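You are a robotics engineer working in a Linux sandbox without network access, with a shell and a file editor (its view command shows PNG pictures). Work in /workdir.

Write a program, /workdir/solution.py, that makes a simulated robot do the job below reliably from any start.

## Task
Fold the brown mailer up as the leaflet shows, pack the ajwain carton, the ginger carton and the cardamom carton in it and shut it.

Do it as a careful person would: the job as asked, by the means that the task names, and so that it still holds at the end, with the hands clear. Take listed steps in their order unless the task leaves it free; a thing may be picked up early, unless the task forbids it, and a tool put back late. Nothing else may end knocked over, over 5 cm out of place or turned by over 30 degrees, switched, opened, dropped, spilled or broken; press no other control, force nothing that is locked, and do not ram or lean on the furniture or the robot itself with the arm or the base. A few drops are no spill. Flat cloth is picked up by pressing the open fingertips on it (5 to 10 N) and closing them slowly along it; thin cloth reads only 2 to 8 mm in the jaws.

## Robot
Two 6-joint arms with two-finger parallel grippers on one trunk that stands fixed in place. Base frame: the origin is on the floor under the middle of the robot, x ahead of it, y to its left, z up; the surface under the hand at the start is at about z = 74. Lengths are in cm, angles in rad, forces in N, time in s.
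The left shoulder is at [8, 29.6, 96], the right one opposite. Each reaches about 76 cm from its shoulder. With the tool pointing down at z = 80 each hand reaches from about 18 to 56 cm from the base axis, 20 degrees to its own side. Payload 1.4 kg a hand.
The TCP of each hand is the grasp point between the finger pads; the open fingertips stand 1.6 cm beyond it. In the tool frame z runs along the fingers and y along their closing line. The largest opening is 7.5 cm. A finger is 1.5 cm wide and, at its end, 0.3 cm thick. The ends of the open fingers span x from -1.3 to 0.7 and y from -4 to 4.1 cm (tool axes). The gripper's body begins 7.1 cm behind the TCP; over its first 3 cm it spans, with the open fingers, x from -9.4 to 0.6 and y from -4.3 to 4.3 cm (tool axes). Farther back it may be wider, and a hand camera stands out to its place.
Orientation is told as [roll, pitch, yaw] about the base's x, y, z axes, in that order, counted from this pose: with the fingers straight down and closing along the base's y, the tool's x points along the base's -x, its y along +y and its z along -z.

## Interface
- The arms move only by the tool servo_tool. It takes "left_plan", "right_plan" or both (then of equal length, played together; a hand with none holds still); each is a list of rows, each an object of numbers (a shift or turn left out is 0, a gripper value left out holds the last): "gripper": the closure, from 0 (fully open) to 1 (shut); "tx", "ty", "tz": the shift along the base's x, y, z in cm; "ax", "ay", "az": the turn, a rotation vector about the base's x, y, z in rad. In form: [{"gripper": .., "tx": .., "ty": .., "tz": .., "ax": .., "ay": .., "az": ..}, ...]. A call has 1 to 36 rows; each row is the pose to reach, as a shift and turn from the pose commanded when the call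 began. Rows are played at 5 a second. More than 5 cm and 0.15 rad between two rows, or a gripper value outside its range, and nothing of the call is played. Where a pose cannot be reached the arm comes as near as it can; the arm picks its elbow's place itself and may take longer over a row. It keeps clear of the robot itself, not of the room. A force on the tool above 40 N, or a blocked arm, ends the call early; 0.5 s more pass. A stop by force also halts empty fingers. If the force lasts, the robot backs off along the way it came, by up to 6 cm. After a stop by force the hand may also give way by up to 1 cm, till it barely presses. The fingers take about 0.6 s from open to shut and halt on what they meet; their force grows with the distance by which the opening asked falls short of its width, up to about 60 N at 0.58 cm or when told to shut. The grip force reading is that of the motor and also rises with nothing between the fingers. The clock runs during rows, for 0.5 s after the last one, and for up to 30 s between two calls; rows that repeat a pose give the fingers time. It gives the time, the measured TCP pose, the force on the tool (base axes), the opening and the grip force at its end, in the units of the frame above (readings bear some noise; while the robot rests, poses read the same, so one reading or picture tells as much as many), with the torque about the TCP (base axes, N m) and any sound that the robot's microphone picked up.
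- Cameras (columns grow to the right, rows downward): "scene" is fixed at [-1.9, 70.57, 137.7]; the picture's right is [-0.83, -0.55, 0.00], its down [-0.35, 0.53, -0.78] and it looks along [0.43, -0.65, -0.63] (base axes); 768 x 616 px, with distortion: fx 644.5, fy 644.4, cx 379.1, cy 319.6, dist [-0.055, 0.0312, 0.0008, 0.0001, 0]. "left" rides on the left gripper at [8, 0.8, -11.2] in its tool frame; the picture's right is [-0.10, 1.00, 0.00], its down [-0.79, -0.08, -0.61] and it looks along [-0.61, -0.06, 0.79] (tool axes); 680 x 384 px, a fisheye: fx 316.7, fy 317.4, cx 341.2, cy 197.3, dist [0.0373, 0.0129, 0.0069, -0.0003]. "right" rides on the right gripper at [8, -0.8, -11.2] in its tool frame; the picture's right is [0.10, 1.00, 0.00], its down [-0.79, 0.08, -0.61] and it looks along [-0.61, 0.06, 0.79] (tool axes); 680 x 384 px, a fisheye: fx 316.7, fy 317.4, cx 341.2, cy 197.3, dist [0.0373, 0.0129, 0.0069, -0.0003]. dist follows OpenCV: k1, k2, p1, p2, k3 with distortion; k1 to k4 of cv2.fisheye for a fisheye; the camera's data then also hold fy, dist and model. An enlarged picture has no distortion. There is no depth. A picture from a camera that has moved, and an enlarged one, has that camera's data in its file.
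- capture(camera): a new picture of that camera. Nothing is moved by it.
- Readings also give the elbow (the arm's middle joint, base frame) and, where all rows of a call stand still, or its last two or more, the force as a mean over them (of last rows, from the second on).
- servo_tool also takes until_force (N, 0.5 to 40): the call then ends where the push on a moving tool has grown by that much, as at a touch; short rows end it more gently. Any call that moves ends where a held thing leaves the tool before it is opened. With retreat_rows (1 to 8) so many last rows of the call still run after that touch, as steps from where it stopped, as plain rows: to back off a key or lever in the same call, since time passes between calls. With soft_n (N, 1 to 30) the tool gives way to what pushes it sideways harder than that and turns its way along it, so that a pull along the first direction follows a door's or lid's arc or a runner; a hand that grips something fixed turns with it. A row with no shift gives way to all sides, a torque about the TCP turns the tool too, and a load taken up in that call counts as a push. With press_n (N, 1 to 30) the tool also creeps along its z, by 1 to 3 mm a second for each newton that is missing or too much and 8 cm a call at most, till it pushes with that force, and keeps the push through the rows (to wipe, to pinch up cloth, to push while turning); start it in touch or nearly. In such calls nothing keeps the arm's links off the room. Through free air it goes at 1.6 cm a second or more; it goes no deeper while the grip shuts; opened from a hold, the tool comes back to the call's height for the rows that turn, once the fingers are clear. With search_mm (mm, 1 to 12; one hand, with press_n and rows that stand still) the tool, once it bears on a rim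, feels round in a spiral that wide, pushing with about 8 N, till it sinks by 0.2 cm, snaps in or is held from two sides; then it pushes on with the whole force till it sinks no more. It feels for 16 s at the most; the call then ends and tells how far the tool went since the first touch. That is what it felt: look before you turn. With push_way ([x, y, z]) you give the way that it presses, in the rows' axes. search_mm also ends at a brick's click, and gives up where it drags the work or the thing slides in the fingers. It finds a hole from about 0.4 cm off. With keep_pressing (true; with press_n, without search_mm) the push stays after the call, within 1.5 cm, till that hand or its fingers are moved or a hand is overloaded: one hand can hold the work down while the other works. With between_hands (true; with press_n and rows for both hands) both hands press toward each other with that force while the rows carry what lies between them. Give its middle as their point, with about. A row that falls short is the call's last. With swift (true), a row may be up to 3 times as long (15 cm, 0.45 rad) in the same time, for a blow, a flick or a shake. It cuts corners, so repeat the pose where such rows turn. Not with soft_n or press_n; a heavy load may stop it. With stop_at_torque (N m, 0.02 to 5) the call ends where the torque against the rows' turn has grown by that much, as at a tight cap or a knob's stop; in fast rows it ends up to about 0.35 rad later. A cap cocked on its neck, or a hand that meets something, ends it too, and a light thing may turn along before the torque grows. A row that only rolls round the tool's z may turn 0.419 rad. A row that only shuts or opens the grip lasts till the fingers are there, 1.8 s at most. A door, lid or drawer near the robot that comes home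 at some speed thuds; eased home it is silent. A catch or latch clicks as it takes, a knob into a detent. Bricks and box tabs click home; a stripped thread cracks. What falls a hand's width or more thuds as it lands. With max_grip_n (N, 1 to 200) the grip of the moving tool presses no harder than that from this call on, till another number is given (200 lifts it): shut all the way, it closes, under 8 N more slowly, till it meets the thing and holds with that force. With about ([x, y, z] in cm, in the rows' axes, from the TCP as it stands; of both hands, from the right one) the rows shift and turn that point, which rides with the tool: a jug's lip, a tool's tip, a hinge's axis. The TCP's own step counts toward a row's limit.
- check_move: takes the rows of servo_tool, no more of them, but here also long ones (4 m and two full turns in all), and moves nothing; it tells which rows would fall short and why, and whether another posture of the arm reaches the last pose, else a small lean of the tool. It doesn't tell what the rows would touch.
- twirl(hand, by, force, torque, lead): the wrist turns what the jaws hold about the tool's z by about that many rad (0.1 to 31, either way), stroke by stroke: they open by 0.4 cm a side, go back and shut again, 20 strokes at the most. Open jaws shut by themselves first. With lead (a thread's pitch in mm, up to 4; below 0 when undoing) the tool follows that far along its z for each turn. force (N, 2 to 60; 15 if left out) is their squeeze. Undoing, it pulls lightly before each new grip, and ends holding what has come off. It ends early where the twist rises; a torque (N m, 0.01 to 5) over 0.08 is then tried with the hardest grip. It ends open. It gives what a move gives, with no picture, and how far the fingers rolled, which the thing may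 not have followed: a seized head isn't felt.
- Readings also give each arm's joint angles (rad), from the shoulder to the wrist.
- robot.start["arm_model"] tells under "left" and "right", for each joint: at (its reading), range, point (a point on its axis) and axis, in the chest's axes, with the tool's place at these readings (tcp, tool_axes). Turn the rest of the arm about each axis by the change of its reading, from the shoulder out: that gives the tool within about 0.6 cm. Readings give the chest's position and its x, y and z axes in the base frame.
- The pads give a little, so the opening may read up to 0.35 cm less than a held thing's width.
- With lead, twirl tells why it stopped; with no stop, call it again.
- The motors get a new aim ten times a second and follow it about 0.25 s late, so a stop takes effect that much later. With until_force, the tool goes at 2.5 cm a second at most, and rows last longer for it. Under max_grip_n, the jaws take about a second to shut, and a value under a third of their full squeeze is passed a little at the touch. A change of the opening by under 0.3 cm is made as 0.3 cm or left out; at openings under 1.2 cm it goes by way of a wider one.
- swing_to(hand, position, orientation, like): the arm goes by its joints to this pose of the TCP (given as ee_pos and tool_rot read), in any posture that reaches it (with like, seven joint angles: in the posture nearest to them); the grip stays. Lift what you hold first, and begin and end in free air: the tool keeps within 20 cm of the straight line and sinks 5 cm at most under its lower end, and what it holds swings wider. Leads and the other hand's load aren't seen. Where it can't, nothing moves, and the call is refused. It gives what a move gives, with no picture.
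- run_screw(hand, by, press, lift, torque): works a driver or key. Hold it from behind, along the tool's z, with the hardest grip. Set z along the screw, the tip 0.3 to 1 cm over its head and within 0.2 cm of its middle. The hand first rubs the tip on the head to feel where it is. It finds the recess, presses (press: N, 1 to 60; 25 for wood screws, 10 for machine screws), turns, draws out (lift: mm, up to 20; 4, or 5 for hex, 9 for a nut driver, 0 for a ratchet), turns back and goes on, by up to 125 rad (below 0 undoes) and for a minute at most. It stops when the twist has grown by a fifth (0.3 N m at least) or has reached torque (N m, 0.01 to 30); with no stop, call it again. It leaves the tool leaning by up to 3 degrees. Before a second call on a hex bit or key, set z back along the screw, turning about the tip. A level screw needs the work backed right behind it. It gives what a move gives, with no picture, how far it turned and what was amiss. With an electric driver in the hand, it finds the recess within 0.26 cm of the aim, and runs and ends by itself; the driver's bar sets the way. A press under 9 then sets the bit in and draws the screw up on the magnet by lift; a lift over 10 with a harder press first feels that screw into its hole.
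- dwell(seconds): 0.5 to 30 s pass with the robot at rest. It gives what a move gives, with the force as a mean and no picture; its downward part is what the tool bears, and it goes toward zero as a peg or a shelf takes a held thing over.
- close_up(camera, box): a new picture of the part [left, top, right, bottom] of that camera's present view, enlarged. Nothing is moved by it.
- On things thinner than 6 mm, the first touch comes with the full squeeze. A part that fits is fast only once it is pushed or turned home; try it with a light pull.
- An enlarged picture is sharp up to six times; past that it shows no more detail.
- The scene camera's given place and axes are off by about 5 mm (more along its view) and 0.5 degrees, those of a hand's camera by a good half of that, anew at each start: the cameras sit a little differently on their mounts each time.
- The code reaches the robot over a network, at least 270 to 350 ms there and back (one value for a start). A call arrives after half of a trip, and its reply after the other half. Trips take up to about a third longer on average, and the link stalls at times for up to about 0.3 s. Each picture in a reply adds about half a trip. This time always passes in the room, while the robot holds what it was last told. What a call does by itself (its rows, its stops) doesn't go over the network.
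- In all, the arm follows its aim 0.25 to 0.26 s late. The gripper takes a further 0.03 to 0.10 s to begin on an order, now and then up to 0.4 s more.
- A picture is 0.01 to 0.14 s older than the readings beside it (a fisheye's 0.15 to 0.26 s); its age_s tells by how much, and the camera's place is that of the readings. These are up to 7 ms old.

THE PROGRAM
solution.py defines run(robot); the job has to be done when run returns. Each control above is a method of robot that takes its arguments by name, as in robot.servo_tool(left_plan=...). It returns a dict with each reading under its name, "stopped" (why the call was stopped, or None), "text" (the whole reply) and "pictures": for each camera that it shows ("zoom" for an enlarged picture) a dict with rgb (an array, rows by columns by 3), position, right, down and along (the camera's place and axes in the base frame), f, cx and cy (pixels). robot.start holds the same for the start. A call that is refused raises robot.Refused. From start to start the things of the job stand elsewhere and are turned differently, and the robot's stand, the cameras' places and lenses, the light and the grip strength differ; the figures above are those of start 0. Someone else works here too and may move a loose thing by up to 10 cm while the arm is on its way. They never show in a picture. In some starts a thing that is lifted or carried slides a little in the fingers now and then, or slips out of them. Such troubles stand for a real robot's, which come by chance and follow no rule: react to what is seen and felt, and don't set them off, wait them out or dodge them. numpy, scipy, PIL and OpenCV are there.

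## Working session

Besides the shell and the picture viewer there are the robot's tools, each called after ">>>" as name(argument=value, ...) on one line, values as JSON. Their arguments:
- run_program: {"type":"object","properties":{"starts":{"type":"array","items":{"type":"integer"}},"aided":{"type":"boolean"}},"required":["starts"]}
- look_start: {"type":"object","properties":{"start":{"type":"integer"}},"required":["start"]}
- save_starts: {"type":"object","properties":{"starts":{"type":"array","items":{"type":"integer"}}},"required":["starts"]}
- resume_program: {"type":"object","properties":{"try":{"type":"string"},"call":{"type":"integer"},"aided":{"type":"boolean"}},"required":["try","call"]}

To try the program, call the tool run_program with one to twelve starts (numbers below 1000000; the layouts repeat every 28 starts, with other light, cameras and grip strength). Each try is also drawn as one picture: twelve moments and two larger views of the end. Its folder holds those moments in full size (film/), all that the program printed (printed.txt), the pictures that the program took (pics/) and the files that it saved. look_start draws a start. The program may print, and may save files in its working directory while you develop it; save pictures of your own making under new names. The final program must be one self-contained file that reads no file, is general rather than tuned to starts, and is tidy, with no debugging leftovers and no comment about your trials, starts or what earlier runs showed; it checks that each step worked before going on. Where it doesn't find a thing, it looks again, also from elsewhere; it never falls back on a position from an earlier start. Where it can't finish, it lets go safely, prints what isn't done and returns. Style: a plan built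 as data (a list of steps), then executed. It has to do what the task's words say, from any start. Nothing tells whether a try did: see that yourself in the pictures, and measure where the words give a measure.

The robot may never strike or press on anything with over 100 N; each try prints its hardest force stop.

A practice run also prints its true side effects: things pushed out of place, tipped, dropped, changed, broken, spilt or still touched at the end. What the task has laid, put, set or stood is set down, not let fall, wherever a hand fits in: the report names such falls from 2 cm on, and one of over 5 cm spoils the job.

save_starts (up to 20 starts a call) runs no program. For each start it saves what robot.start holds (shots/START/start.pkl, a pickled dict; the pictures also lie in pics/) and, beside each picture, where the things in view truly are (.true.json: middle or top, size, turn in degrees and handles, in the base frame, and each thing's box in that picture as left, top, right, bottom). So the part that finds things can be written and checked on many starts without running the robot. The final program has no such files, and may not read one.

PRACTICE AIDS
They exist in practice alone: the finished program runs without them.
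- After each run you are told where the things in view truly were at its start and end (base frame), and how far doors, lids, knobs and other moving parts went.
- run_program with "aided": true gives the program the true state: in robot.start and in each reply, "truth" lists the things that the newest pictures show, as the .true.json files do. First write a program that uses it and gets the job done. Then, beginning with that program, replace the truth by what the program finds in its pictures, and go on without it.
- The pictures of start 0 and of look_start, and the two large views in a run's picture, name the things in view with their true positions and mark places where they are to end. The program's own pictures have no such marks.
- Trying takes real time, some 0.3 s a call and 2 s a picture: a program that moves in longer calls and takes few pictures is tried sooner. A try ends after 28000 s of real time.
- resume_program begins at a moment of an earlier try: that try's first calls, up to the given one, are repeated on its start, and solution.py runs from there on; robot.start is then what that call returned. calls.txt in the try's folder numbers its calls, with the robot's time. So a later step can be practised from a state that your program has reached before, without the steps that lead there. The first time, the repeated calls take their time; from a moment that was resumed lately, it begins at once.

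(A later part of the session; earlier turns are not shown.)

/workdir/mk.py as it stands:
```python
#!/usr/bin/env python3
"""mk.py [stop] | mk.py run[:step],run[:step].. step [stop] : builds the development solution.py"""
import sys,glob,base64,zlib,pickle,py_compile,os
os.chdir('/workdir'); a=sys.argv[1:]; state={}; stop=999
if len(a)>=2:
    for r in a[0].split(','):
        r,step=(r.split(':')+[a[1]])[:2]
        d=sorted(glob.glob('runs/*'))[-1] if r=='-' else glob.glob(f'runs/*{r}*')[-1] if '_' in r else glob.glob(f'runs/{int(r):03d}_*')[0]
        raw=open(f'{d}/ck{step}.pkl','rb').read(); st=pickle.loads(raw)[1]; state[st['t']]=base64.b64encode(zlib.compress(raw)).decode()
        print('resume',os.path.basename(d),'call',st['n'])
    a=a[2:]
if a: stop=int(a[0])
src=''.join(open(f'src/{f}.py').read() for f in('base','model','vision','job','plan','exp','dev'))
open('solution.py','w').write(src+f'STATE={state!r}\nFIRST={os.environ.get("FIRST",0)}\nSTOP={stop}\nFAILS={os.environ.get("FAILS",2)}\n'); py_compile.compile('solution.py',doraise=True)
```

```bash
cd /workdir && cat src/vision.py src/model.py; cat src/dev.py | head -120
```

```text
# ---- Seeing ----
# The outline of the open jaws in the tool frame, as the hand's camera sees them.
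JAWS = np.insert(rim(both([(2.2, -6.4), (3.5, 1.7), (4.3, 1.7), (4.7, -1.5), (6.5, -5), (6.5, -10.5)]), 0.3)[0], 0, 0.6, 1)


class View:
    """A picture with its camera's pose: `at` is its place, the rows of `axes` are right, down and along."""
    def __init__(self, picture, arm=None):
        self.lens = {k: picture.get(k) for k in ('f', 'fy', 'cx', 'cy', 'dist', 'model')}
        self.rgb = np.asarray(picture['rgb'])
        self.kinds = solid(is_card(self.rgb)), is_table(self.rgb)
        self.at, self.axes = vec(*picture['position']), np.array([picture[k] for k in ('right', 'down', 'along')], float)
        if arm:
            p, R = arm.reading
            jaws = cv2.fillPoly(np.zeros(self.rgb.shape[:2], 'u1'), [self.pixel(JAWS @ R.T + p).astype('i4')], 1)
            self.kinds = [kind & (jaws == 0) for kind in self.kinds]
            self.hand, self.q, self.seat = arm.name, arm.q, ((self.at - p) @ R, self.axes @ R)
            self.at, self.axes = self.placed(arm.pose(), arm.mount)

    def placed(self, pose, mount):
        p, R = pose
        return p + R @ (self.seat[0] + mount[:3]), self.seat[1] @ (R @ turn(mount[3:])).T

    def moved(self, x):
        v = copy.copy(self)
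        v.at, v.axes = self.at + x[:3], self.axes @ turn(x[3:]).T
        return v

    def pixel(self, P):
        x, y, z = np.moveaxis((P - self.at) @ self.axes.T, -1, 0)
        c = self.lens
        if c['model'] == 'fisheye':
            r = np.hypot(x, y) + 1e-9
            t = np.arctan2(r, z)
            g = t * np.polyval([*c['dist'][3::-1], 1], t * t) / r
        else:
            z = np.maximum(z, 0.8 * np.hypot(x, y) + 1e-9)
            g = np.polyval([c['dist'][1], c['dist'][0], 1], (x * x + y * y) / z ** 2) / z
        return np.stack([x * g * c['f'] + c['cx'], y * g * (c['fy'] or c['f']) + c['cy']], -1)

    def colour(self, pixels):
        xy = np.array(pixels, 'f4', ndmin=3)
        out = cv2.remap(self.rgb, xy[..., 0], xy[..., 1], cv2.INTER_LINEAR).astype('f4')
        return out.reshape(pixels.shape[:-1] + (3,))


def chroma(rgb):
    """Red over blue, and green over the two, in logarithms."""
    r, g, b = np.moveaxis(np.log(rgb + 4.0), -1, 0)
    return r - b, g - (r + b) / 2


def is_card(rgb):
    warm, green = chroma(rgb)
    return (warm > 0.27) & (warm < 1.0) & (green > -0.02) & (green < 0.2)


def is_table(rgb):
    warm, green = chroma(rgb)
    return (warm < -0.12) & (warm > -0.75) & (np.abs(green) < 0.12)


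def solid(mask):
    """The mask without its specks."""
    return cv2.morphologyEx(mask.view('u1'), cv2.MORPH_OPEN, np.ones((3, 3))).view(bool)


CELL = 0.5
GRID = np.stack(np.meshgrid(np.arange(0, 105, CELL), np.arange(-72, 72, CELL), [TABLE], indexing='ij'), -1)[:, :, 0]


def table_edge(view):
    """How far ahead of the robot the table begins."""
    strip = GRID[:, np.abs(GRID[0, :, 1]) < 45]
    return strip[np.argmax(is_table(view.colour(view.pixel(strip))).mean(1) > 0.15), 0, 0]


def spot_blank(views):
    """The best match of the flat blank's shape with the table as seen from above: a Box, and its score."""
    seen = 0
    for v in views:
        rgb = v.colour(v.pixel(GRID))
        seen = seen + (is_card(rgb) * 1.0 - is_table(rgb)).astype('f4')
    seen, best, half = np.clip(seen, -1, 1), (-np.inf, None), 72
    for yaw in range(0, 360, 4):
        shape = np.zeros((2 * half + 1,) * 2, 'u1')
        for *_, outline in PANELS.values():
            cv2.fillPoly(shape, [np.rint((np.array(outline) @ spin(yaw)[:2, :2].T)[:, ::-1] / CELL + half).astype('i4')], 1)
        kernel = 2.0 * shape - cv2.dilate(shape, np.ones((15, 15)))
        score = cv2.filter2D(seen, -1, kernel.astype('f4'), borderType=cv2.BORDER_CONSTANT)[:140] / np.abs(kernel).sum()
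        i = np.unravel_index(score.argmax(), score.shape)
        if score[i] > best[0]: best = score[i], Box(*GRID[i][:2], wrap(yaw))
    return best[::-1]


class Outline:
    """The edges of the mailer that a view shows: points on its panels, and their normals in the picture."""
    def __init__(self, view, shift, box):
        self.view, view, T = view, view.moved(shift), box.panels()
        R, t = T[0][RIM.panel], T[1][RIM.panel]
        to_world = lambda local: np.einsum('nij,nj->ni', R, local) + t
        eye = np.einsum('nji,nj->ni', R, view.at - t) - RIM.point
        local = RIM.point + np.outer(((eye * RIM.normal).sum(1) > 0) != (eye[:, 2] > 0), UP * CARD)
        P = to_world(local)
        at = view.pixel(P)
        along = view.pixel(to_world(local + np.cross(UP, RIM.normal) * 0.1)) - at
        normal = along[:, ::-1] * (1, -1) / (norm(along, axis=1)[:, None] + 1e-9)
        middle = RIM.point + UP * CARD / 2 - RIM.normal * 0.15
        sign = np.sign(((at - view.pixel(to_world(middle))) * normal).sum(1))[:, None]
        out = np.cross(P - view.at, np.einsum('nij,nj->ni', R, np.cross(UP, RIM.normal)))
        out *= (np.sign((out * (P - to_world(middle))).sum(1)) / (norm(out, axis=1) + 1e-9))[:, None]
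        gap = box.depth(view.at, P + out * 0.5) - norm(P - view.at, axis=1)
        shown = box.depth(view.at, P, RIM.panel) > norm(P - view.at, axis=1) - 0.1
        seen = shown & (gap > 2.0) & (at > 4).all(1) & (at < vec(*view.rgb.shape[1::-1]) - 5).all(1)
        self.panel, self.local = RIM.panel[seen], local[seen]
        self.at, self.normal, self.free = at[seen], (normal * sign)[seen], np.isinf(gap[seen])

    def search(self, reach):
        """Looks along each normal for the step from card to table."""
        if not len(self.at):
            self.found, self.target = np.zeros(0, bool), self.at
            return
        t = np.arange(-reach - 3, reach + 3.01, 0.5)
        rgb = self.view.colour(self.at[:, None] + self.normal[:, None] * t[:, None])
        warm, t = rgb[..., 0] - rgb[..., 2], t[6:-6]
        step = np.maximum(warm[:, 5:-7] - warm[:, 7:-5], 0) * is_card(rgb[:, :-12]) * is_table(rgb[:, 12:])
        liked = step * np.exp(-(t / reach) ** 2) * self.free[:, None]
        step = step * (np.abs(t - t[liked.argmax(1), None]) <= 1.5) + 1e-9
        self.found = liked.max(1) > 2
        self.target = self.at + self.normal * ((step @ t) / step.sum(1))[:, None]

    def misses(self, T, shift):
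        i = self.found
        P = np.einsum('nij,nj->ni', T[0][self.panel[i]], self.local[i]) + T[1][self.panel[i]]
        return ((self.view.moved(shift).pixel(P) - self.target[i]) * self.normal[i]).sum(1)


def fit(views, box, loose, play=(0.15, 0.005), reaches=(12, 8, 5, 3)):
    """Fits the box's values named in loose, {name: how far it may be off}, to the edges in the views.
    Each camera may give by play (cm, rad). Returns the box, the cameras' shifts, the edges and the solution."""
    names, n = list(loose), len(loose)
    scale = np.r_[list(loose.values()), np.tile(np.repeat(play, 3), len(views))]
    x = np.zeros(len(scale))
    split = lambda x: (box.changed(dict(zip(names, x[:n] * scale[:n]))), (x * scale)[n:].reshape(-1, 6))
    for reach in reaches:
        now, shifts = split(x)
        edges = [Outline(v, s, now) for v, s in zip(views, shifts)]
        for e in edges: e.search(reach)

        def misses(x):
            now, shifts = split(x)
            T = now.panels()
            m = np.concatenate([e.misses(T, s) for e, s in zip(edges, shifts)])
            soft = 0.3 + reach / 6
            return np.r_[np.sign(m) * np.sqrt(np.log1p((m / soft) ** 2)), x]
        solution = least_squares(misses, x, max_nfev=8)
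        x = solution.x
    return *split(x), edges, solution


def silhouette(view, box):
    """The mailer's shape in the picture."""
    T = box.panels()
    P = np.einsum('nij,nj->ni', T[0][RIM.panel], RIM.point + RIM.normal * 0.05 + UP * CARD / 2) + T[1][RIM.panel]
    pixels, shape = np.rint(view.pixel(P) * 8).astype('i4'), np.zeros(view.rgb.shape[:2], 'u1')
    for i in range(len(NAMES)): cv2.fillPoly(shape, [pixels[RIM.panel == i]], 1, shift=3)
    return shape.view(bool)


def likeness(views, box):
    """The pixels of card, and the pixels of table, that the box would cover."""
    shapes = [silhouette(v, box) for v in views]
    return vec(*(sum(np.count_nonzero(s & v.kinds[k]) for v, s in zip(views, shapes)) for k in (0, 1)))


def likeliest(views, boxes):
    return max(boxes, key=lambda box: likeness(views, box) @ (1, -1))


def locate(views, box):
    """The box's pose: near the given one, or else wherever within 12 cm its shape suits best."""
    refine = lambda guess: fit(views, guess, dict(x=2, y=2, yaw=5), reaches=(20, 12, 6))[0]
    box = refine(box)
    card, table = likeness(views, box)
    if table < 0.03 * card: return box
    far = box
    for step, count, swing in ((4, 3, (0,)), (2, 1, (-30, -20, -10, 0, 10, 20, 30)), (1, 1, (-5, 0, 5))):
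        shifts = step * np.arange(-count, count + 1)
        far = likeliest(views, [far.changed(dict(x=x, y=y, yaw=a)) for x in shifts for y in shifts for a in swing])
    return likeliest(views, [box, refine(far)])


def bends(box, name, sweep):
    """The ways that a crease might stand: anyhow, or near its angle. A side may be straight, curled, or stand in the box."""
    if not sweep: return [{name: box[name] + d} for d in (-16, -12, -8, -4, -2, 2, 4, 8, 12, 16)]
    if not name.endswith('outer'): return [{name: a} for a in range(-75 * name.endswith(('ear', 'lid', 'wing')), 125, 5)]
    curled = [(a, *curl) for a in range(20, 75, 5) for curl in ((24, 2), (45, 5), (45, 66))]
    shapes = [(a, 2, 2) for a in range(0, 70, 5)] + curled + [(90, 70, 110)]
    return [{name.replace('outer', part): a for part, a in zip(('outer', 'top', 'inner'), shape)} for shape in shapes]


def assess(views, box, changed):
    """The box as the views show it. The creases named may stand anyhow; those bent before may have given a little."""
    fixed = [name for hand in HANDS if box[f'{hand} outer'] > 80 for name in NAMES
             if name.startswith(hand) and 'wing' not in name or name in ('front', 'back') and box[f'{hand} top'] > 85]
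    free = [name for name in NAMES[1:]
            if name in changed or box[name] and name not in fixed and not name.endswith(('top', 'inner', 'lid', 'tuck'))]
    box, guess = locate(views, box), box
    for first in (True, False):
        for name in sorted(free, key=lambda name: first and not name.endswith('ear')):
            options = [box] + [box.but(bend) for bend in bends(box, name, first and name in changed)]
            box = max(options, key=lambda b: likeness(views, b) @ (1, -1) - 4 * abs(b[name] - guess[name]) - 100 * (b != box))
        box = fit(views, box, {**dict.fromkeys(free, 3), 'x': 1, 'y': 1, 'yaw': 2}, reaches=(8, 5, 3))[0]
    return box


# ---- The cartons: length, width, height, the way their colour lies in chroma, and from where on it is not the table's or card's ----
CARTONS = {'ajwain': (8.5, 5.0, 1.7, (1, 0), 1.05), 'ginger': (8.0, 4.8, 1.7, (-1, 0), 0.1), 'cardamom': (7.5, 4.5, 1.6, (0, 2.5), 0.25)}
LABEL = 0.87, 0.44           # share of a carton's top that its pale label takes


def find_carton(view, name, z=TABLE):
    """The x, y and yaw of a carton whose bottom is at height z, or None."""
    length, width, height, hue, least = CARTONS[name]
    colour = lambda P: view.colour(view.pixel(P + UP * (z + height - TABLE)))
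    table = np.median(chroma(view.rgb[view.kinds[1]]), 1) if view.kinds[1].sum() > 500 else vec(-0.4, 0.03)
    rgb = colour(GRID)
    tint = np.stack(chroma(rgb), -1)
    score = np.clip((tint - table) @ hue - least, 0, 0.3) * (tint[..., 1] > -0.04) * (rgb.max(2) > 25)
    density = cv2.blur(score, (11, 11))
    a, b = length * LABEL[0] / 2, width * LABEL[1] / 2
    points, normals = rim([(a, b), (-a, b), (-a, -b), (a, -b)], 0.4)
    ends = normals[:, 0] != 0
    ring = lambda at, yaw, out: at + np.exp(1j * np.radians(yaw)) * ((points + out * normals) @ (1, 1j))
    patch = np.stack(np.meshgrid(*[np.arange(-9, 9.01, 0.1)] * 2, [0.0]), -1)[:, :, 0]
    for _ in range(4):
        i = np.unravel_index(density.argmax(), density.shape)
        if density[i] < 0.01: break
        density[norm(GRID - GRID[i], axis=2) < 6] = 0
        near = cv2.GaussianBlur(colour(GRID[i] + patch), (0, 0), 0.7)
        pale = np.log(near.min(2) + 8)
        pick = lambda image, w: cv2.remap(image, *[(10 * np.atleast_2d(c) + 90).astype('f4') for c in (w.real, w.imag)], cv2.INTER_LINEAR)
        steps = lambda at, yaw: pick(pale, ring(at, yaw, -0.17)) - pick(pale, ring(at, yaw, 0.17))
        at, yaw = 0j, 0.0
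        for span, count, swing, turns in ((3.3, 23, 90, 37), (0.4, 9, 6, 9), (0.1, 9, 1.5, 9)):
            x, y, t = (g.reshape(-1, 1) for g in np.meshgrid(*[np.linspace(-span, span, count)] * 2, np.linspace(-swing, swing, turns)))
            best = np.tanh(steps(at + x + 1j * y, yaw + t) / (0.1 if span > 1 else 0.5)).sum(1).argmax()
            at, yaw = at + x[best, 0] + 1j * y[best, 0], yaw + t[best, 0]
        sharp = steps(at, yaw)[0] > 0.03
        border, label = (np.median(chroma(pick(near, ring(at, yaw, out)[~ends])[0]), 1) for out in (0.8, -0.25))
        hues = {other: (border - label) @ size[3] for other, size in CARTONS.items()}
        if sharp.mean() > 0.85 and sharp[ends].mean() > 0.6 and hues[name] > 0.15 and hues[name] == max(hues.values()):
            return vec(GRID[i][0] + at.real, GRID[i][1] + at.imag, wrap(yaw, 180))

# ---- The mailer: panels in the flat blank (u along the box, v toward the lid, cm) ----
CARD = 0.3


def both(half): return half + [(-u, v) for u, v in half[::-1]]


def blank():
    """name: (parent, a point of the crease, the way from the crease into the panel, outline)"""
    P = {'base': (None, None, None, both([(9.84, -5.65), (9.84, 5.65)])),
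         'front': ('base', (0, -5.65), (0, -1), both([(0, -11.9), (.7, -12.2), (1, -12.9), (9.49, -12.9), (9.49, -5.65)])),
         'back': ('base', (0, 5.65), (0, 1), both([(9.49, 5.65), (9.49, 12.96)])),
         'lid': ('back', (0, 12.96), (0, 1), both([(8.72, 12.96), (8.72, 23.91)])),
         'tuck': ('lid', (0, 23.91), (0, 1), both([(8.4, 23.91), (8.4, 28.5), (8.1, 29.5), (7.4, 30.2), (6.4, 30.5)]))}
    ear = [(9.49, 5.95), (14.45, 5.95), (14.8, 6.3), (14.8, 11.15), (12.3, 12.55), (9.49, 12.75)]
    for s, side in ((-1, 'left'), (1, 'right')):
        for name, parent, at, outline in (
                ('front ear', 'front', 9.49, [(u, -v) for u, v in ear]),
                ('back ear', 'back', 9.49, ear),
                ('outer', 'base', 9.84, [(9.84, -5.75), (17.14, -5.75), (17.14, 5.75), (9.84, 5.75)]),
                ('top', side + ' outer', 17.14, [(17.14, -5.3), (17.82, -5.3), (17.82, 5.3), (17.14, 5.3)]),
                ('inner', side + ' top', 17.82, [(17.82, -5.3), (24.85, -5.1), (24.85, 5.1), (17.82, 5.3)]),
                ('wing', 'lid', 8.72, [(8.72, 13.15), (10.5, 13.5), (12.2, 14.4), (13.8, 15.85),
                                       (15.2, 17.85), (15.2, 20.9), (8.72, 23.2)])):
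            P[side + ' ' + name] = (parent, (s * at, 0), (s, 0), [(s * u, v) for u, v in outline])
    return P


PANELS = blank()
NAMES = list(PANELS)


def fold(angles):
    """Each panel's turn and shift from the flat blank, for crease angles in degrees."""
    T = {}
    for name, (parent, at, way, _) in PANELS.items():
        if parent is None:
            T[name] = np.eye(3), np.zeros(3)
            continue
        Q, c = turn(vec(way[1], -way[0], 0) * np.radians(angles.get(name, 0))), vec(*at, CARD / 2)
        R, t = T[parent]
        T[name] = R @ Q, t + R @ (c - Q @ c)
    return T


def inside(poly, points):
    a, b = np.asarray(poly)[:, None], np.roll(poly, -1, 0)[:, None]
    x, y = points.T
    cut = (a[..., 1] > y) != (b[..., 1] > y)
    at = a[..., 0] + (y - a[..., 1]) * (b[..., 0] - a[..., 0]) / (b[..., 1] - a[..., 1] + 1e-12)
    return (cut & (x < at)).sum(0) % 2 == 1


def rim(poly, gap):
    """Points along an outline, and the outward normals there."""
    poly, nxt = np.asarray(poly, float), np.roll(poly, -1, 0)
    way = np.sign(np.sum(poly[:, 0] * nxt[:, 1] - poly[:, 1] * nxt[:, 0]))
    P, N = [], []
    for a, b in zip(poly, nxt):
        if norm(b - a) < 1e-6: continue
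        n, d = max(1, round(norm(b - a) / gap)), unit(b - a)
        P += [a + (b - a) * (i + .5) / n for i in range(n)]
        N += [(way * d[1], -way * d[0])] * n
    return np.array(P), np.array(N)


class RIM:
    """Points along the outlines of all panels."""
    parts = [rim(outline, 0.7) for *_, outline in PANELS.values()]
    panel = np.concatenate([[i] * len(p) for i, (p, _) in enumerate(parts)])
    point, normal = (np.pad(np.vstack(a), ((0, 0), (0, 1))) for a in zip(*parts))


class Box(dict):
    """The mailer's state: x, y and yaw of its base, and each crease's angle."""
    def __init__(self, x=0, y=0, yaw=0):
        super().__init__(dict.fromkeys(NAMES[1:], 0.0), x=x, y=y, yaw=yaw)

    def changed(self, by):
        box = copy.copy(self)
        for k, d in by.items(): box[k] += d
        return box

    def but(self, values): return self.changed({k: v - self[k] for k, v in values.items()})

    @property
    def origin(self): return vec(self['x'], self['y'], TABLE)

    def panels(self):
        R = spin(self['yaw'])
        turns, shifts = map(np.array, zip(*fold(self).values()))
        return R @ turns, shifts @ R.T + self.origin

    def point(self, name, u, v, w=CARD / 2):
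        R, t = (a[NAMES.index(name)] for a in self.panels())
        return R @ vec(u, v, w) + t

    def depth(self, eye, P, but=None):
        """How far each ray from the eye through P goes till it meets a panel."""
        rays = (P - eye) / norm(P - eye, axis=1)[:, None]
        out = np.full(len(P), np.inf)
        for i, (R, t) in enumerate(zip(*self.panels())):
            e, d = (eye - t) @ R, rays @ R
            far = (CARD / 2 - e[2]) / (d[:, 2] + 1e-12)
            hit = (far > 0) & inside(PANELS[NAMES[i]][3], e[:2] + d[:, :2] * far[:, None])
            out = np.where(hit & (but != i), np.minimum(out, far), out)
        return out


import builtins, pickle, base64, zlib, traceback, time
np.set_printoptions(precision=1, suppress=True, linewidth=200)
SHORT={'front wall':('F','front'),'back wall':('B','back'),'lid':('Lid','lid'),'tuck flap':('Tk','tuck')}
for _s in HANDS:
    for _n,_k,_m in (('front ear','fe','front ear'),('back ear','be','back ear'),('outer wall','o','outer'),('wall top','t','top'),('inner wall','i','inner'),('lid wing','w','wing')): SHORT[f'{_s} {_n}']=(_s[0]+_k,f'{_s} {_m}')
def log(*a):
    with open('log.txt', 'a') as f: builtins.print(*a, file=f)
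class Proxy:
    def __init__(s, r, st): s.r, s.st, s.start, s.Refused = r, st, r.start, r.Refused; s.see(r.start)
    def see(s, rep):
        for t in rep.get('truth', []): s.st['T'][t['name']] = t
        if 'time' in rep: s.st['t'] = rep['time']
        for line in rep.get('text', '').split('\n'):
            if line.strip() and not re.match(r'(time|left|right|chest|stopped|truth|picture|camera|taken|stops so far|[0-9.]+ times)', line): log('   TEXT', line[:150])
    def __getattr__(s, n):
        def call(**k):
            s.st['n'] += 1; rep = getattr(s.r, n)(**k); s.see(rep); return rep
        return call
ST = dict(n=0, T={}, ang={}, fix=None, t=0, pos=None, looks=0, car={})
def to_mine(job, p, yaw):
    m = ST['T']['brown mailer']
    if ST['fix'] is None: ST['fix'] = (vec(*m['centre'][:2], TABLE), job.box.origin, wrap(job.box['yaw'] - m['yaw']))
    o0, o1, dy = ST['fix']; return o1 + spin(dy) @ (vec(*p) - o0), yaw + dy
def true_box(job):
    T = ST['T']; m = T.get('brown mailer')
    if not m or job.arm['left'].true is job.arm['left'].told: return None
    p, yaw = to_mine(job, m['centre'], m['yaw']); b = Box(*p[:2], yaw)
    for n, (_, k) in SHORT.items(): b[k] = T.get('brown mailer ' + n, {}).get('now', 0)
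    return b
def ang(job, hand):
    T=ST['T']; return ' '.join(f'{k}{T.get(f"brown mailer {n}", {}).get("now")}' for k,n in (('o',hand+' outer wall'),('t',hand+' wall top'),('i',hand+' inner wall'),('F','front wall'),('B','back wall')))
def peek(job, *cams):
    for c in cams: job.bot.robot.capture(camera=c)
fmt = lambda a, n=1: ','.join(f'{x:.{n}f}' for x in a).replace('-0.0', '0')
def keep(job, views, expected):
    ST['looks'] += 1; b = true_box(job)
    pickle.dump(dict(views=[dict(at=v.at, axes=v.axes, lens=v.lens, png=cv2.imencode('.png', v.rgb)[1]) for v in views], expected=expected, box=dict(job.box), true=b and dict(b)), open(f'look{ST["looks"]:02d}.pkl', 'wb'))
def report(job, card, table):
    b, e = true_box(job), job.box; o = f"  look{ST['looks']} {e['x']:.1f},{e['y']:.1f},{e['yaw']:.0f} leak{100 * table / max(card, 1):.1f}"
    if b:
        o += f" err {fmt((e.origin - b.origin)[:2])},{wrap(e['yaw'] - b['yaw']):.1f}" + ''.join(f' {s}:{e[k]:.0f}/{b[k]:.0f}' for s, k in SHORT.values() if abs(e[k] - b[k]) > 3.5)
    log(o)
def report_carton(job, name, found):
    t = ST['T'].get(name + ' carton'); o = f'  saw {name} {found}'
    if t and found is not None and true_box(job): p, yaw = to_mine(job, t['centre'], t['yaw']); o += f" err {fmt(found[:2] - p[:2])},{wrap(found[2] - yaw, 180):.0f}"
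    log(o)
def trace(job, tag=''):
    o = f'  {tag}'; f = fmt
    b = true_box(job) if job.box else None
    if b:
        R = spin(job.box['yaw']); d = (b.origin - job.box.origin) @ R; dy = wrap(b['yaw'] - job.box['yaw']); m = ST['T']['brown mailer']
        pos = f" M{f(d[:2])} y{dy:.0f}" + (f" tilt{m['tilt']}" if m['tilt'] else '')
        if pos != ST['pos']: o += pos; ST['pos'] = pos
        for s, k in SHORT.values():
            if abs(b[k] - ST['ang'].get(s, 0)) > .9: o += f' {s}={b[k]:.0f}'; ST['ang'][s] = b[k]
        for n in CARTONS:
            t = ST['T'].get(n + ' carton')
            if not t: continue
            p = (vec(*t['centre']) - (*m['centre'][:2], TABLE)) @ spin(m['yaw'])
            if np.abs(p[:2]).max() < 11:
                s = f" {n[:3]}({f(p)},{wrap(t['yaw'] - m['yaw'] - 90, 180):.0f}" + (f" tilt{t['tilt']})" if t['tilt'] else ')')
                if s != ST['car'].get(n) and (tag in ('put', 'parted', 'fail') or tag == 'end' and not b['left wing'] > 20): o += s; ST['car'][n] = s
    if job.box and tag != 'end':
        R = spin(job.box['yaw'])
        for h, a in job.arm.items():
            key = tuple(np.round(a.tip() * 2))
            if key == ST.get(h) or a.tip()[2] > TABLE + 17 and abs(a.tip()[1]) > 20: continue
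            ST[h] = key; o += f" |{h[0]} {f((a.tip()-job.box.origin)@R)} e{f((a.tip()-a.aim.p)@R)} P{f(a.push()@R,0)}"
    log(re.sub(r' e[-0-9.,]+ P', lambda m: ' P' if max(map(abs, eval(m[0][2:-2]))) < 0.35 else m[0], o))
def snap(job, P=None, rad=22):
    v = View(ST['scene']); P = job.box.origin + UP * 7 if P is None else P; u = v.pixel(P); s = rad * v.lens['f'] / norm(P - v.at)
    job.bot.robot.close_up(camera='scene', box=[int(x) for x in (max(0, u[0] - s), max(0, u[1] - s * .8), min(768, u[0] + s), min(616, u[1] + s * .8))])
class Halt(Exception): pass
def fail(job):
    trace(job, 'fail'); ST['fails'] = ST.get('fails', 0) + 1
    if job.box: snap(job)
    if ST['fails'] > FAILS: raise Halt
def run(robot):
    first = 0
    if STATE:
        job, st, first = pickle.loads(zlib.decompress(base64.b64decode(STATE[min(STATE, key=lambda t: abs(t - robot.start['time']))])))
        ST.update(st, fails=0); j = Folder.__new__(Folder); j.__dict__ = job['job']; job_bot = Bot.__new__(Bot); job_bot.reply = job['reply']; job_bot.clicks = 0
        job_bot.arm = j.arm = {h: revive(a) for h, a in job['arm'].items()}; job_bot.robot = Proxy(robot, ST); j.bot = job_bot
        j.__dict__.update({k: revive(v) for k, v in j.__dict__.items() if k not in ('bot', 'arm')}); job = j; job.views, job.load = [], None; job.__dict__.setdefault("home", vec(*HOME)); first = int(FIRST or first)
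    else:
        ST['scene'] = dict(robot.start['pictures']['scene'], rgb=np.zeros((2, 2, 3), 'u1')); job = Folder(Proxy(robot, ST))
    for i, step in enumerate(PLAN + [Step('', 0)]):
        words = step.words
        if i < first: continue
        state = dict(job={k: freeze(v) for k, v in job.__dict__.items() if k not in ('bot', 'arm', 'views')}, reply={k: v for k, v in job.bot.reply.items() if k != 'pictures'}, arm={h: freeze(a) for h, a in job.arm.items()})
        pickle.dump((state, ST, i), open(f'ck{i}.pkl', 'wb'))
        if i >= STOP or not words: break
        log(f"[{i}] {words} call {ST['n']} t={ST['t']:.0f}")
        try:
            if not job.views and 'off the' in words: job.look({'lid': job.box['lid']})
            carry_out(job, step)
        except Halt: return
        except Exception as e:
            log('FAIL', repr(e) if isinstance(e, Trouble) else traceback.format_exc()[-900:]); trace(job, 'fail'); snap(job); return
        trace(job, 'end')
    if not words: job.park(); log('DONE')
    snap(job)
def freeze(o):
    if type(o).__name__ == 'Box': return ('@', 'Box', dict(o))
    if type(o).__name__ in ('Arm', 'Chain', 'Way', 'Frame'): return ('@', type(o).__name__, {k: freeze(v) for k, v in o.__dict__.items()})
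    if type(o) is dict: return {k: freeze(v) for k, v in o.items()}
    return o
def revive(o):
    if type(o) is tuple and len(o) == 3 and type(o[0]) is str and o[0] == '@':
        c = globals()[o[1]]
        if c is Box: b = Box(); b.update(o[2]); return b
        x = c.__new__(c); x.__dict__ = {k: revive(v) for k, v in o[2].items()}; return x
    if type(o) is dict: return {k: revive(v) for k, v in o.items()}
    return o
```

```bash
cd /workdir && python3 tmp/sheet.py runs/116_start213 tmp/a.png 2 207_left 208_right 237_left 238_right 328_left 329_right; cat tmp/sheet.py
```

```text
import sys
from PIL import Image, ImageDraw
d,out,cols=sys.argv[1],sys.argv[2],int(sys.argv[3]); names=sys.argv[4:]
w=1360//cols; h=w*384//680
W=Image.new('RGB',(w*cols,h*-(-len(names)//cols)))
for i,n in enumerate(names):
    im=Image.open(f'runs/{d}/pics/{n}.png').convert('RGB').resize((w,h)); ImageDraw.Draw(im).text((5,5),n,fill='yellow'); W.paste(im,((i%cols)*w,(i//cols)*h))
W.save(out)Traceback (most recent call last):
  File "/workdir/tmp/sheet.py", line 7, in <module>
    im=Image.open(f'runs/{d}/pics/{n}.png').convert('RGB').resize((w,h)); ImageDraw.Draw(im).text((5,5),n,fill='yellow'); W.paste(im,((i%cols)*w,(i//cols)*h))
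       ~~~~~~~~~~^^^^^^^^^^^^^^^^^^^^^^^^^^
    fp = builtins.open(filename, "rb")
FileNotFoundError: [Errno 2] No such file or directory: 'runs/runs/116_start213/pics/207_left.png'
```

View /workdir/tmp/a.png

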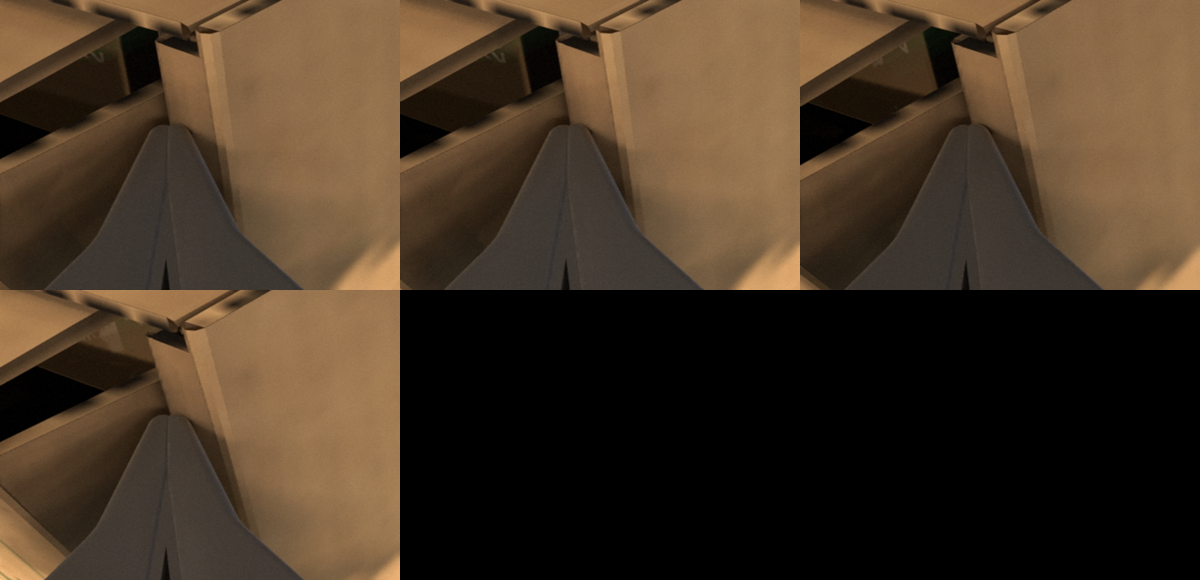

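```bash
cd /workdir && python3 tmp/sheet.py 116_start213 tmp/a.png 2 207_left 208_right 237_left 238_right 328_left 329_right; cat runs/116_start213/pics/237_left.json | head -c 1500
```

```text
{"position": [41.49, 33.09, 104.63], "right": [0.9998, -0.0186, 0.0038], "down": [-0.0162, -0.7262, 0.6873], "along": [-0.0101, -0.6872, -0.7264], "f": 316.7, "cx": 341.2, "cy": 197.3, "fy": 317.4, "dist": [0.0373, 0.0129, 0.0069, -0.0003], "model": "fisheye", "age_s": 0.23}
```

View /workdir/tmp/a.png

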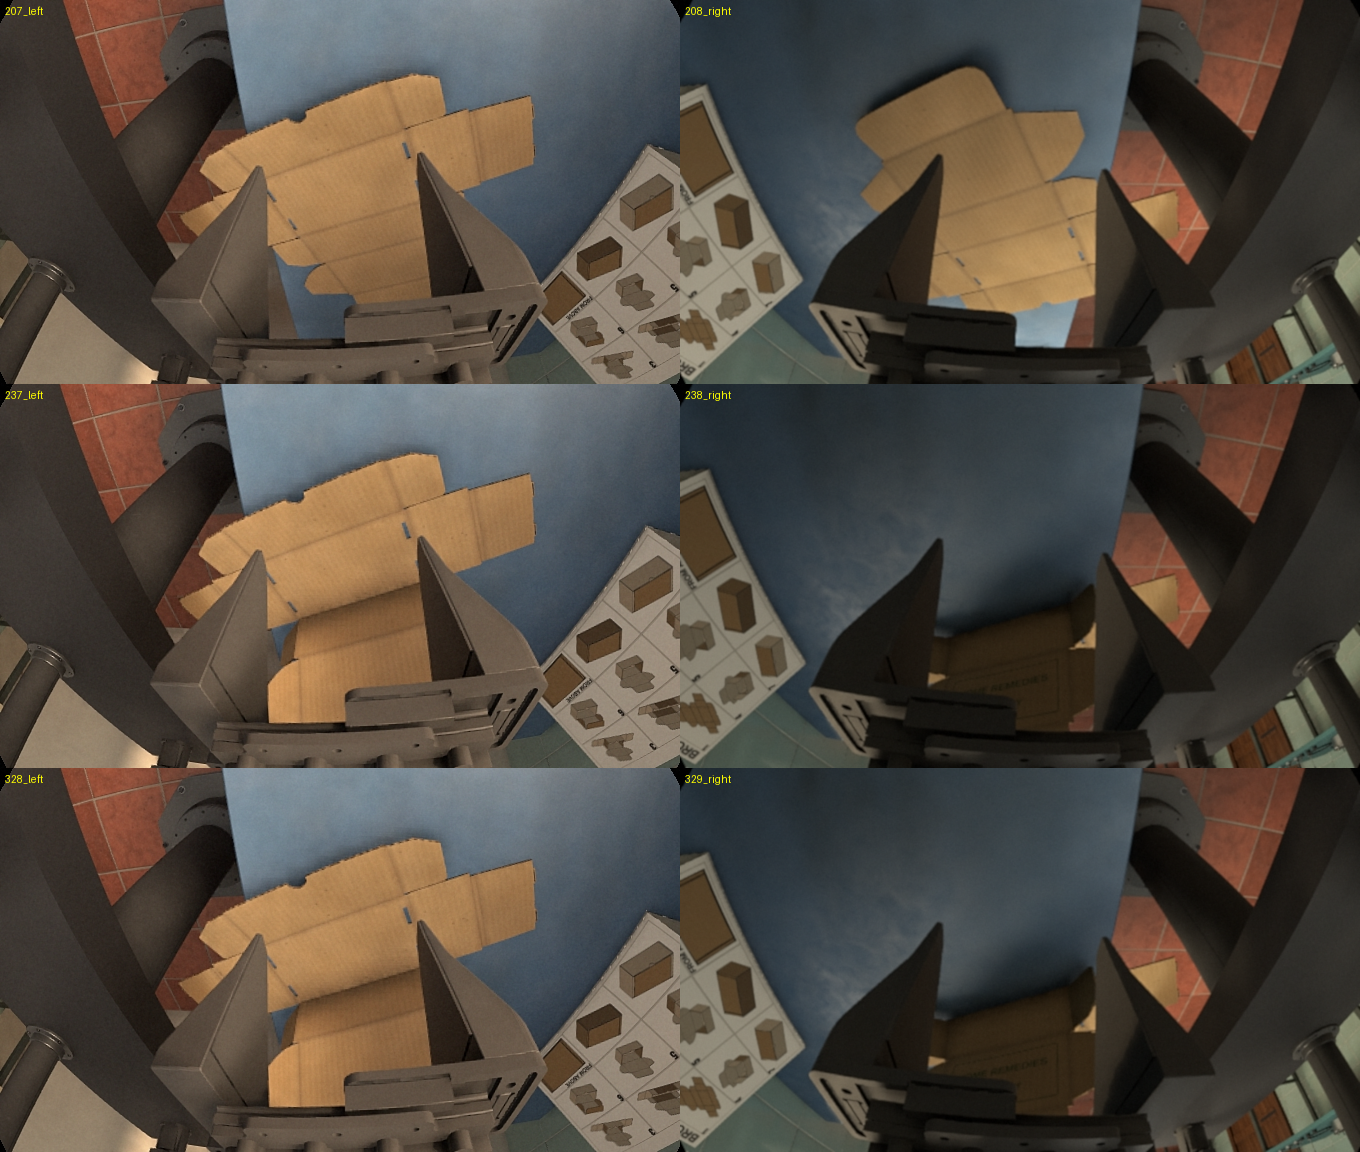

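```bash
cd /workdir && cp -r src tmp/src_c && FAILS=2 ./mk.py && ls tmp/*.py | head -80; cat lg.sh sm.sh st.sh last.sh
```

```text
tmp/all.py
tmp/cal1.py
tmp/cal2.py
tmp/car.py
tmp/col.py
tmp/col2.py
tmp/e1.py
tmp/ed.py
tmp/edge.py
tmp/ev.py
tmp/final_a.py
tmp/final_b.py
tmp/final_c.py
tmp/fitk.py
tmp/fr.py
tmp/g.py
tmp/geo.py
tmp/inbox.py
tmp/job_old.py
tmp/lay.py
tmp/lk.py
tmp/mont.py
tmp/mz.py
tmp/o.py
tmp/o2.py
tmp/ortho.py
tmp/ov.py
tmp/ov2.py
tmp/pk.py
tmp/r.py
tmp/r1.py
tmp/r45.py
tmp/rel.py
tmp/rows8.py
tmp/sheet.py
tmp/t.py
tmp/t1.py
tmp/t2.py
tmp/t3.py
tmp/t4.py
tmp/t5.py
tmp/t6.py
tmp/t7.py
tmp/t8.py
tmp/zs.py
#!/bin/bash
# lg.sh nruns [fromstep] [width]: logs of the last runs, from a step on
cd /workdir; for d in $(ls -d runs/* | sort -V | tail -${1:-1}); do echo "== $d"; cat $d/log.txt $d/printed.txt 2>/dev/null | awk -v s=${2:-0} '/^\[[0-9]+\]/{n=substr($1,2)+0} n>=s || /TROUBLE|FAIL|STOP/' | cut -c1-${3:-200}; done; date
#!/bin/bash
# sm.sh nruns : troubles and last step of the last runs
cd /workdir; for d in $(ls -d runs/* | sort -V | tail -${1:-1}); do echo "== $(basename $d) $(grep '^\[' $d/log.txt | tail -1 | cut -c1-70) $(grep -c DONE $d/log.txt)"; awk '/^\[[0-9]+\]/{n=$1} /^(TROUBLE|FAIL|Trace|  File|[A-Za-z]*Error)|thud/{print " ",n,$0}' $d/log.txt | cut -c1-${2:-130}; cat $d/printed.txt 2>/dev/null | cut -c1-150 | head -5; done; date
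#!/bin/bash
# st.sh run from to [width]
cd /workdir; d=$(ls -d runs/*$1* | tail -1); cat $d/log.txt | awk -v s=$2 -v e=$3 '/^\[[0-9]+\]/{n=substr($1,2)+0} n>=s && n<=e' | cut -c1-${4:-170}
#!/bin/bash
# prints of the last N runs
cd /workdir; for d in $(ls -d runs/* | sort -V | tail -${1:-1}); do echo "== $d"; cat $d/log.txt $d/printed.txt 2>/dev/null | tail -${2:-200}| cut -c1-${3:-260}; cp $d/film.png tmp/film.png; done; date
```

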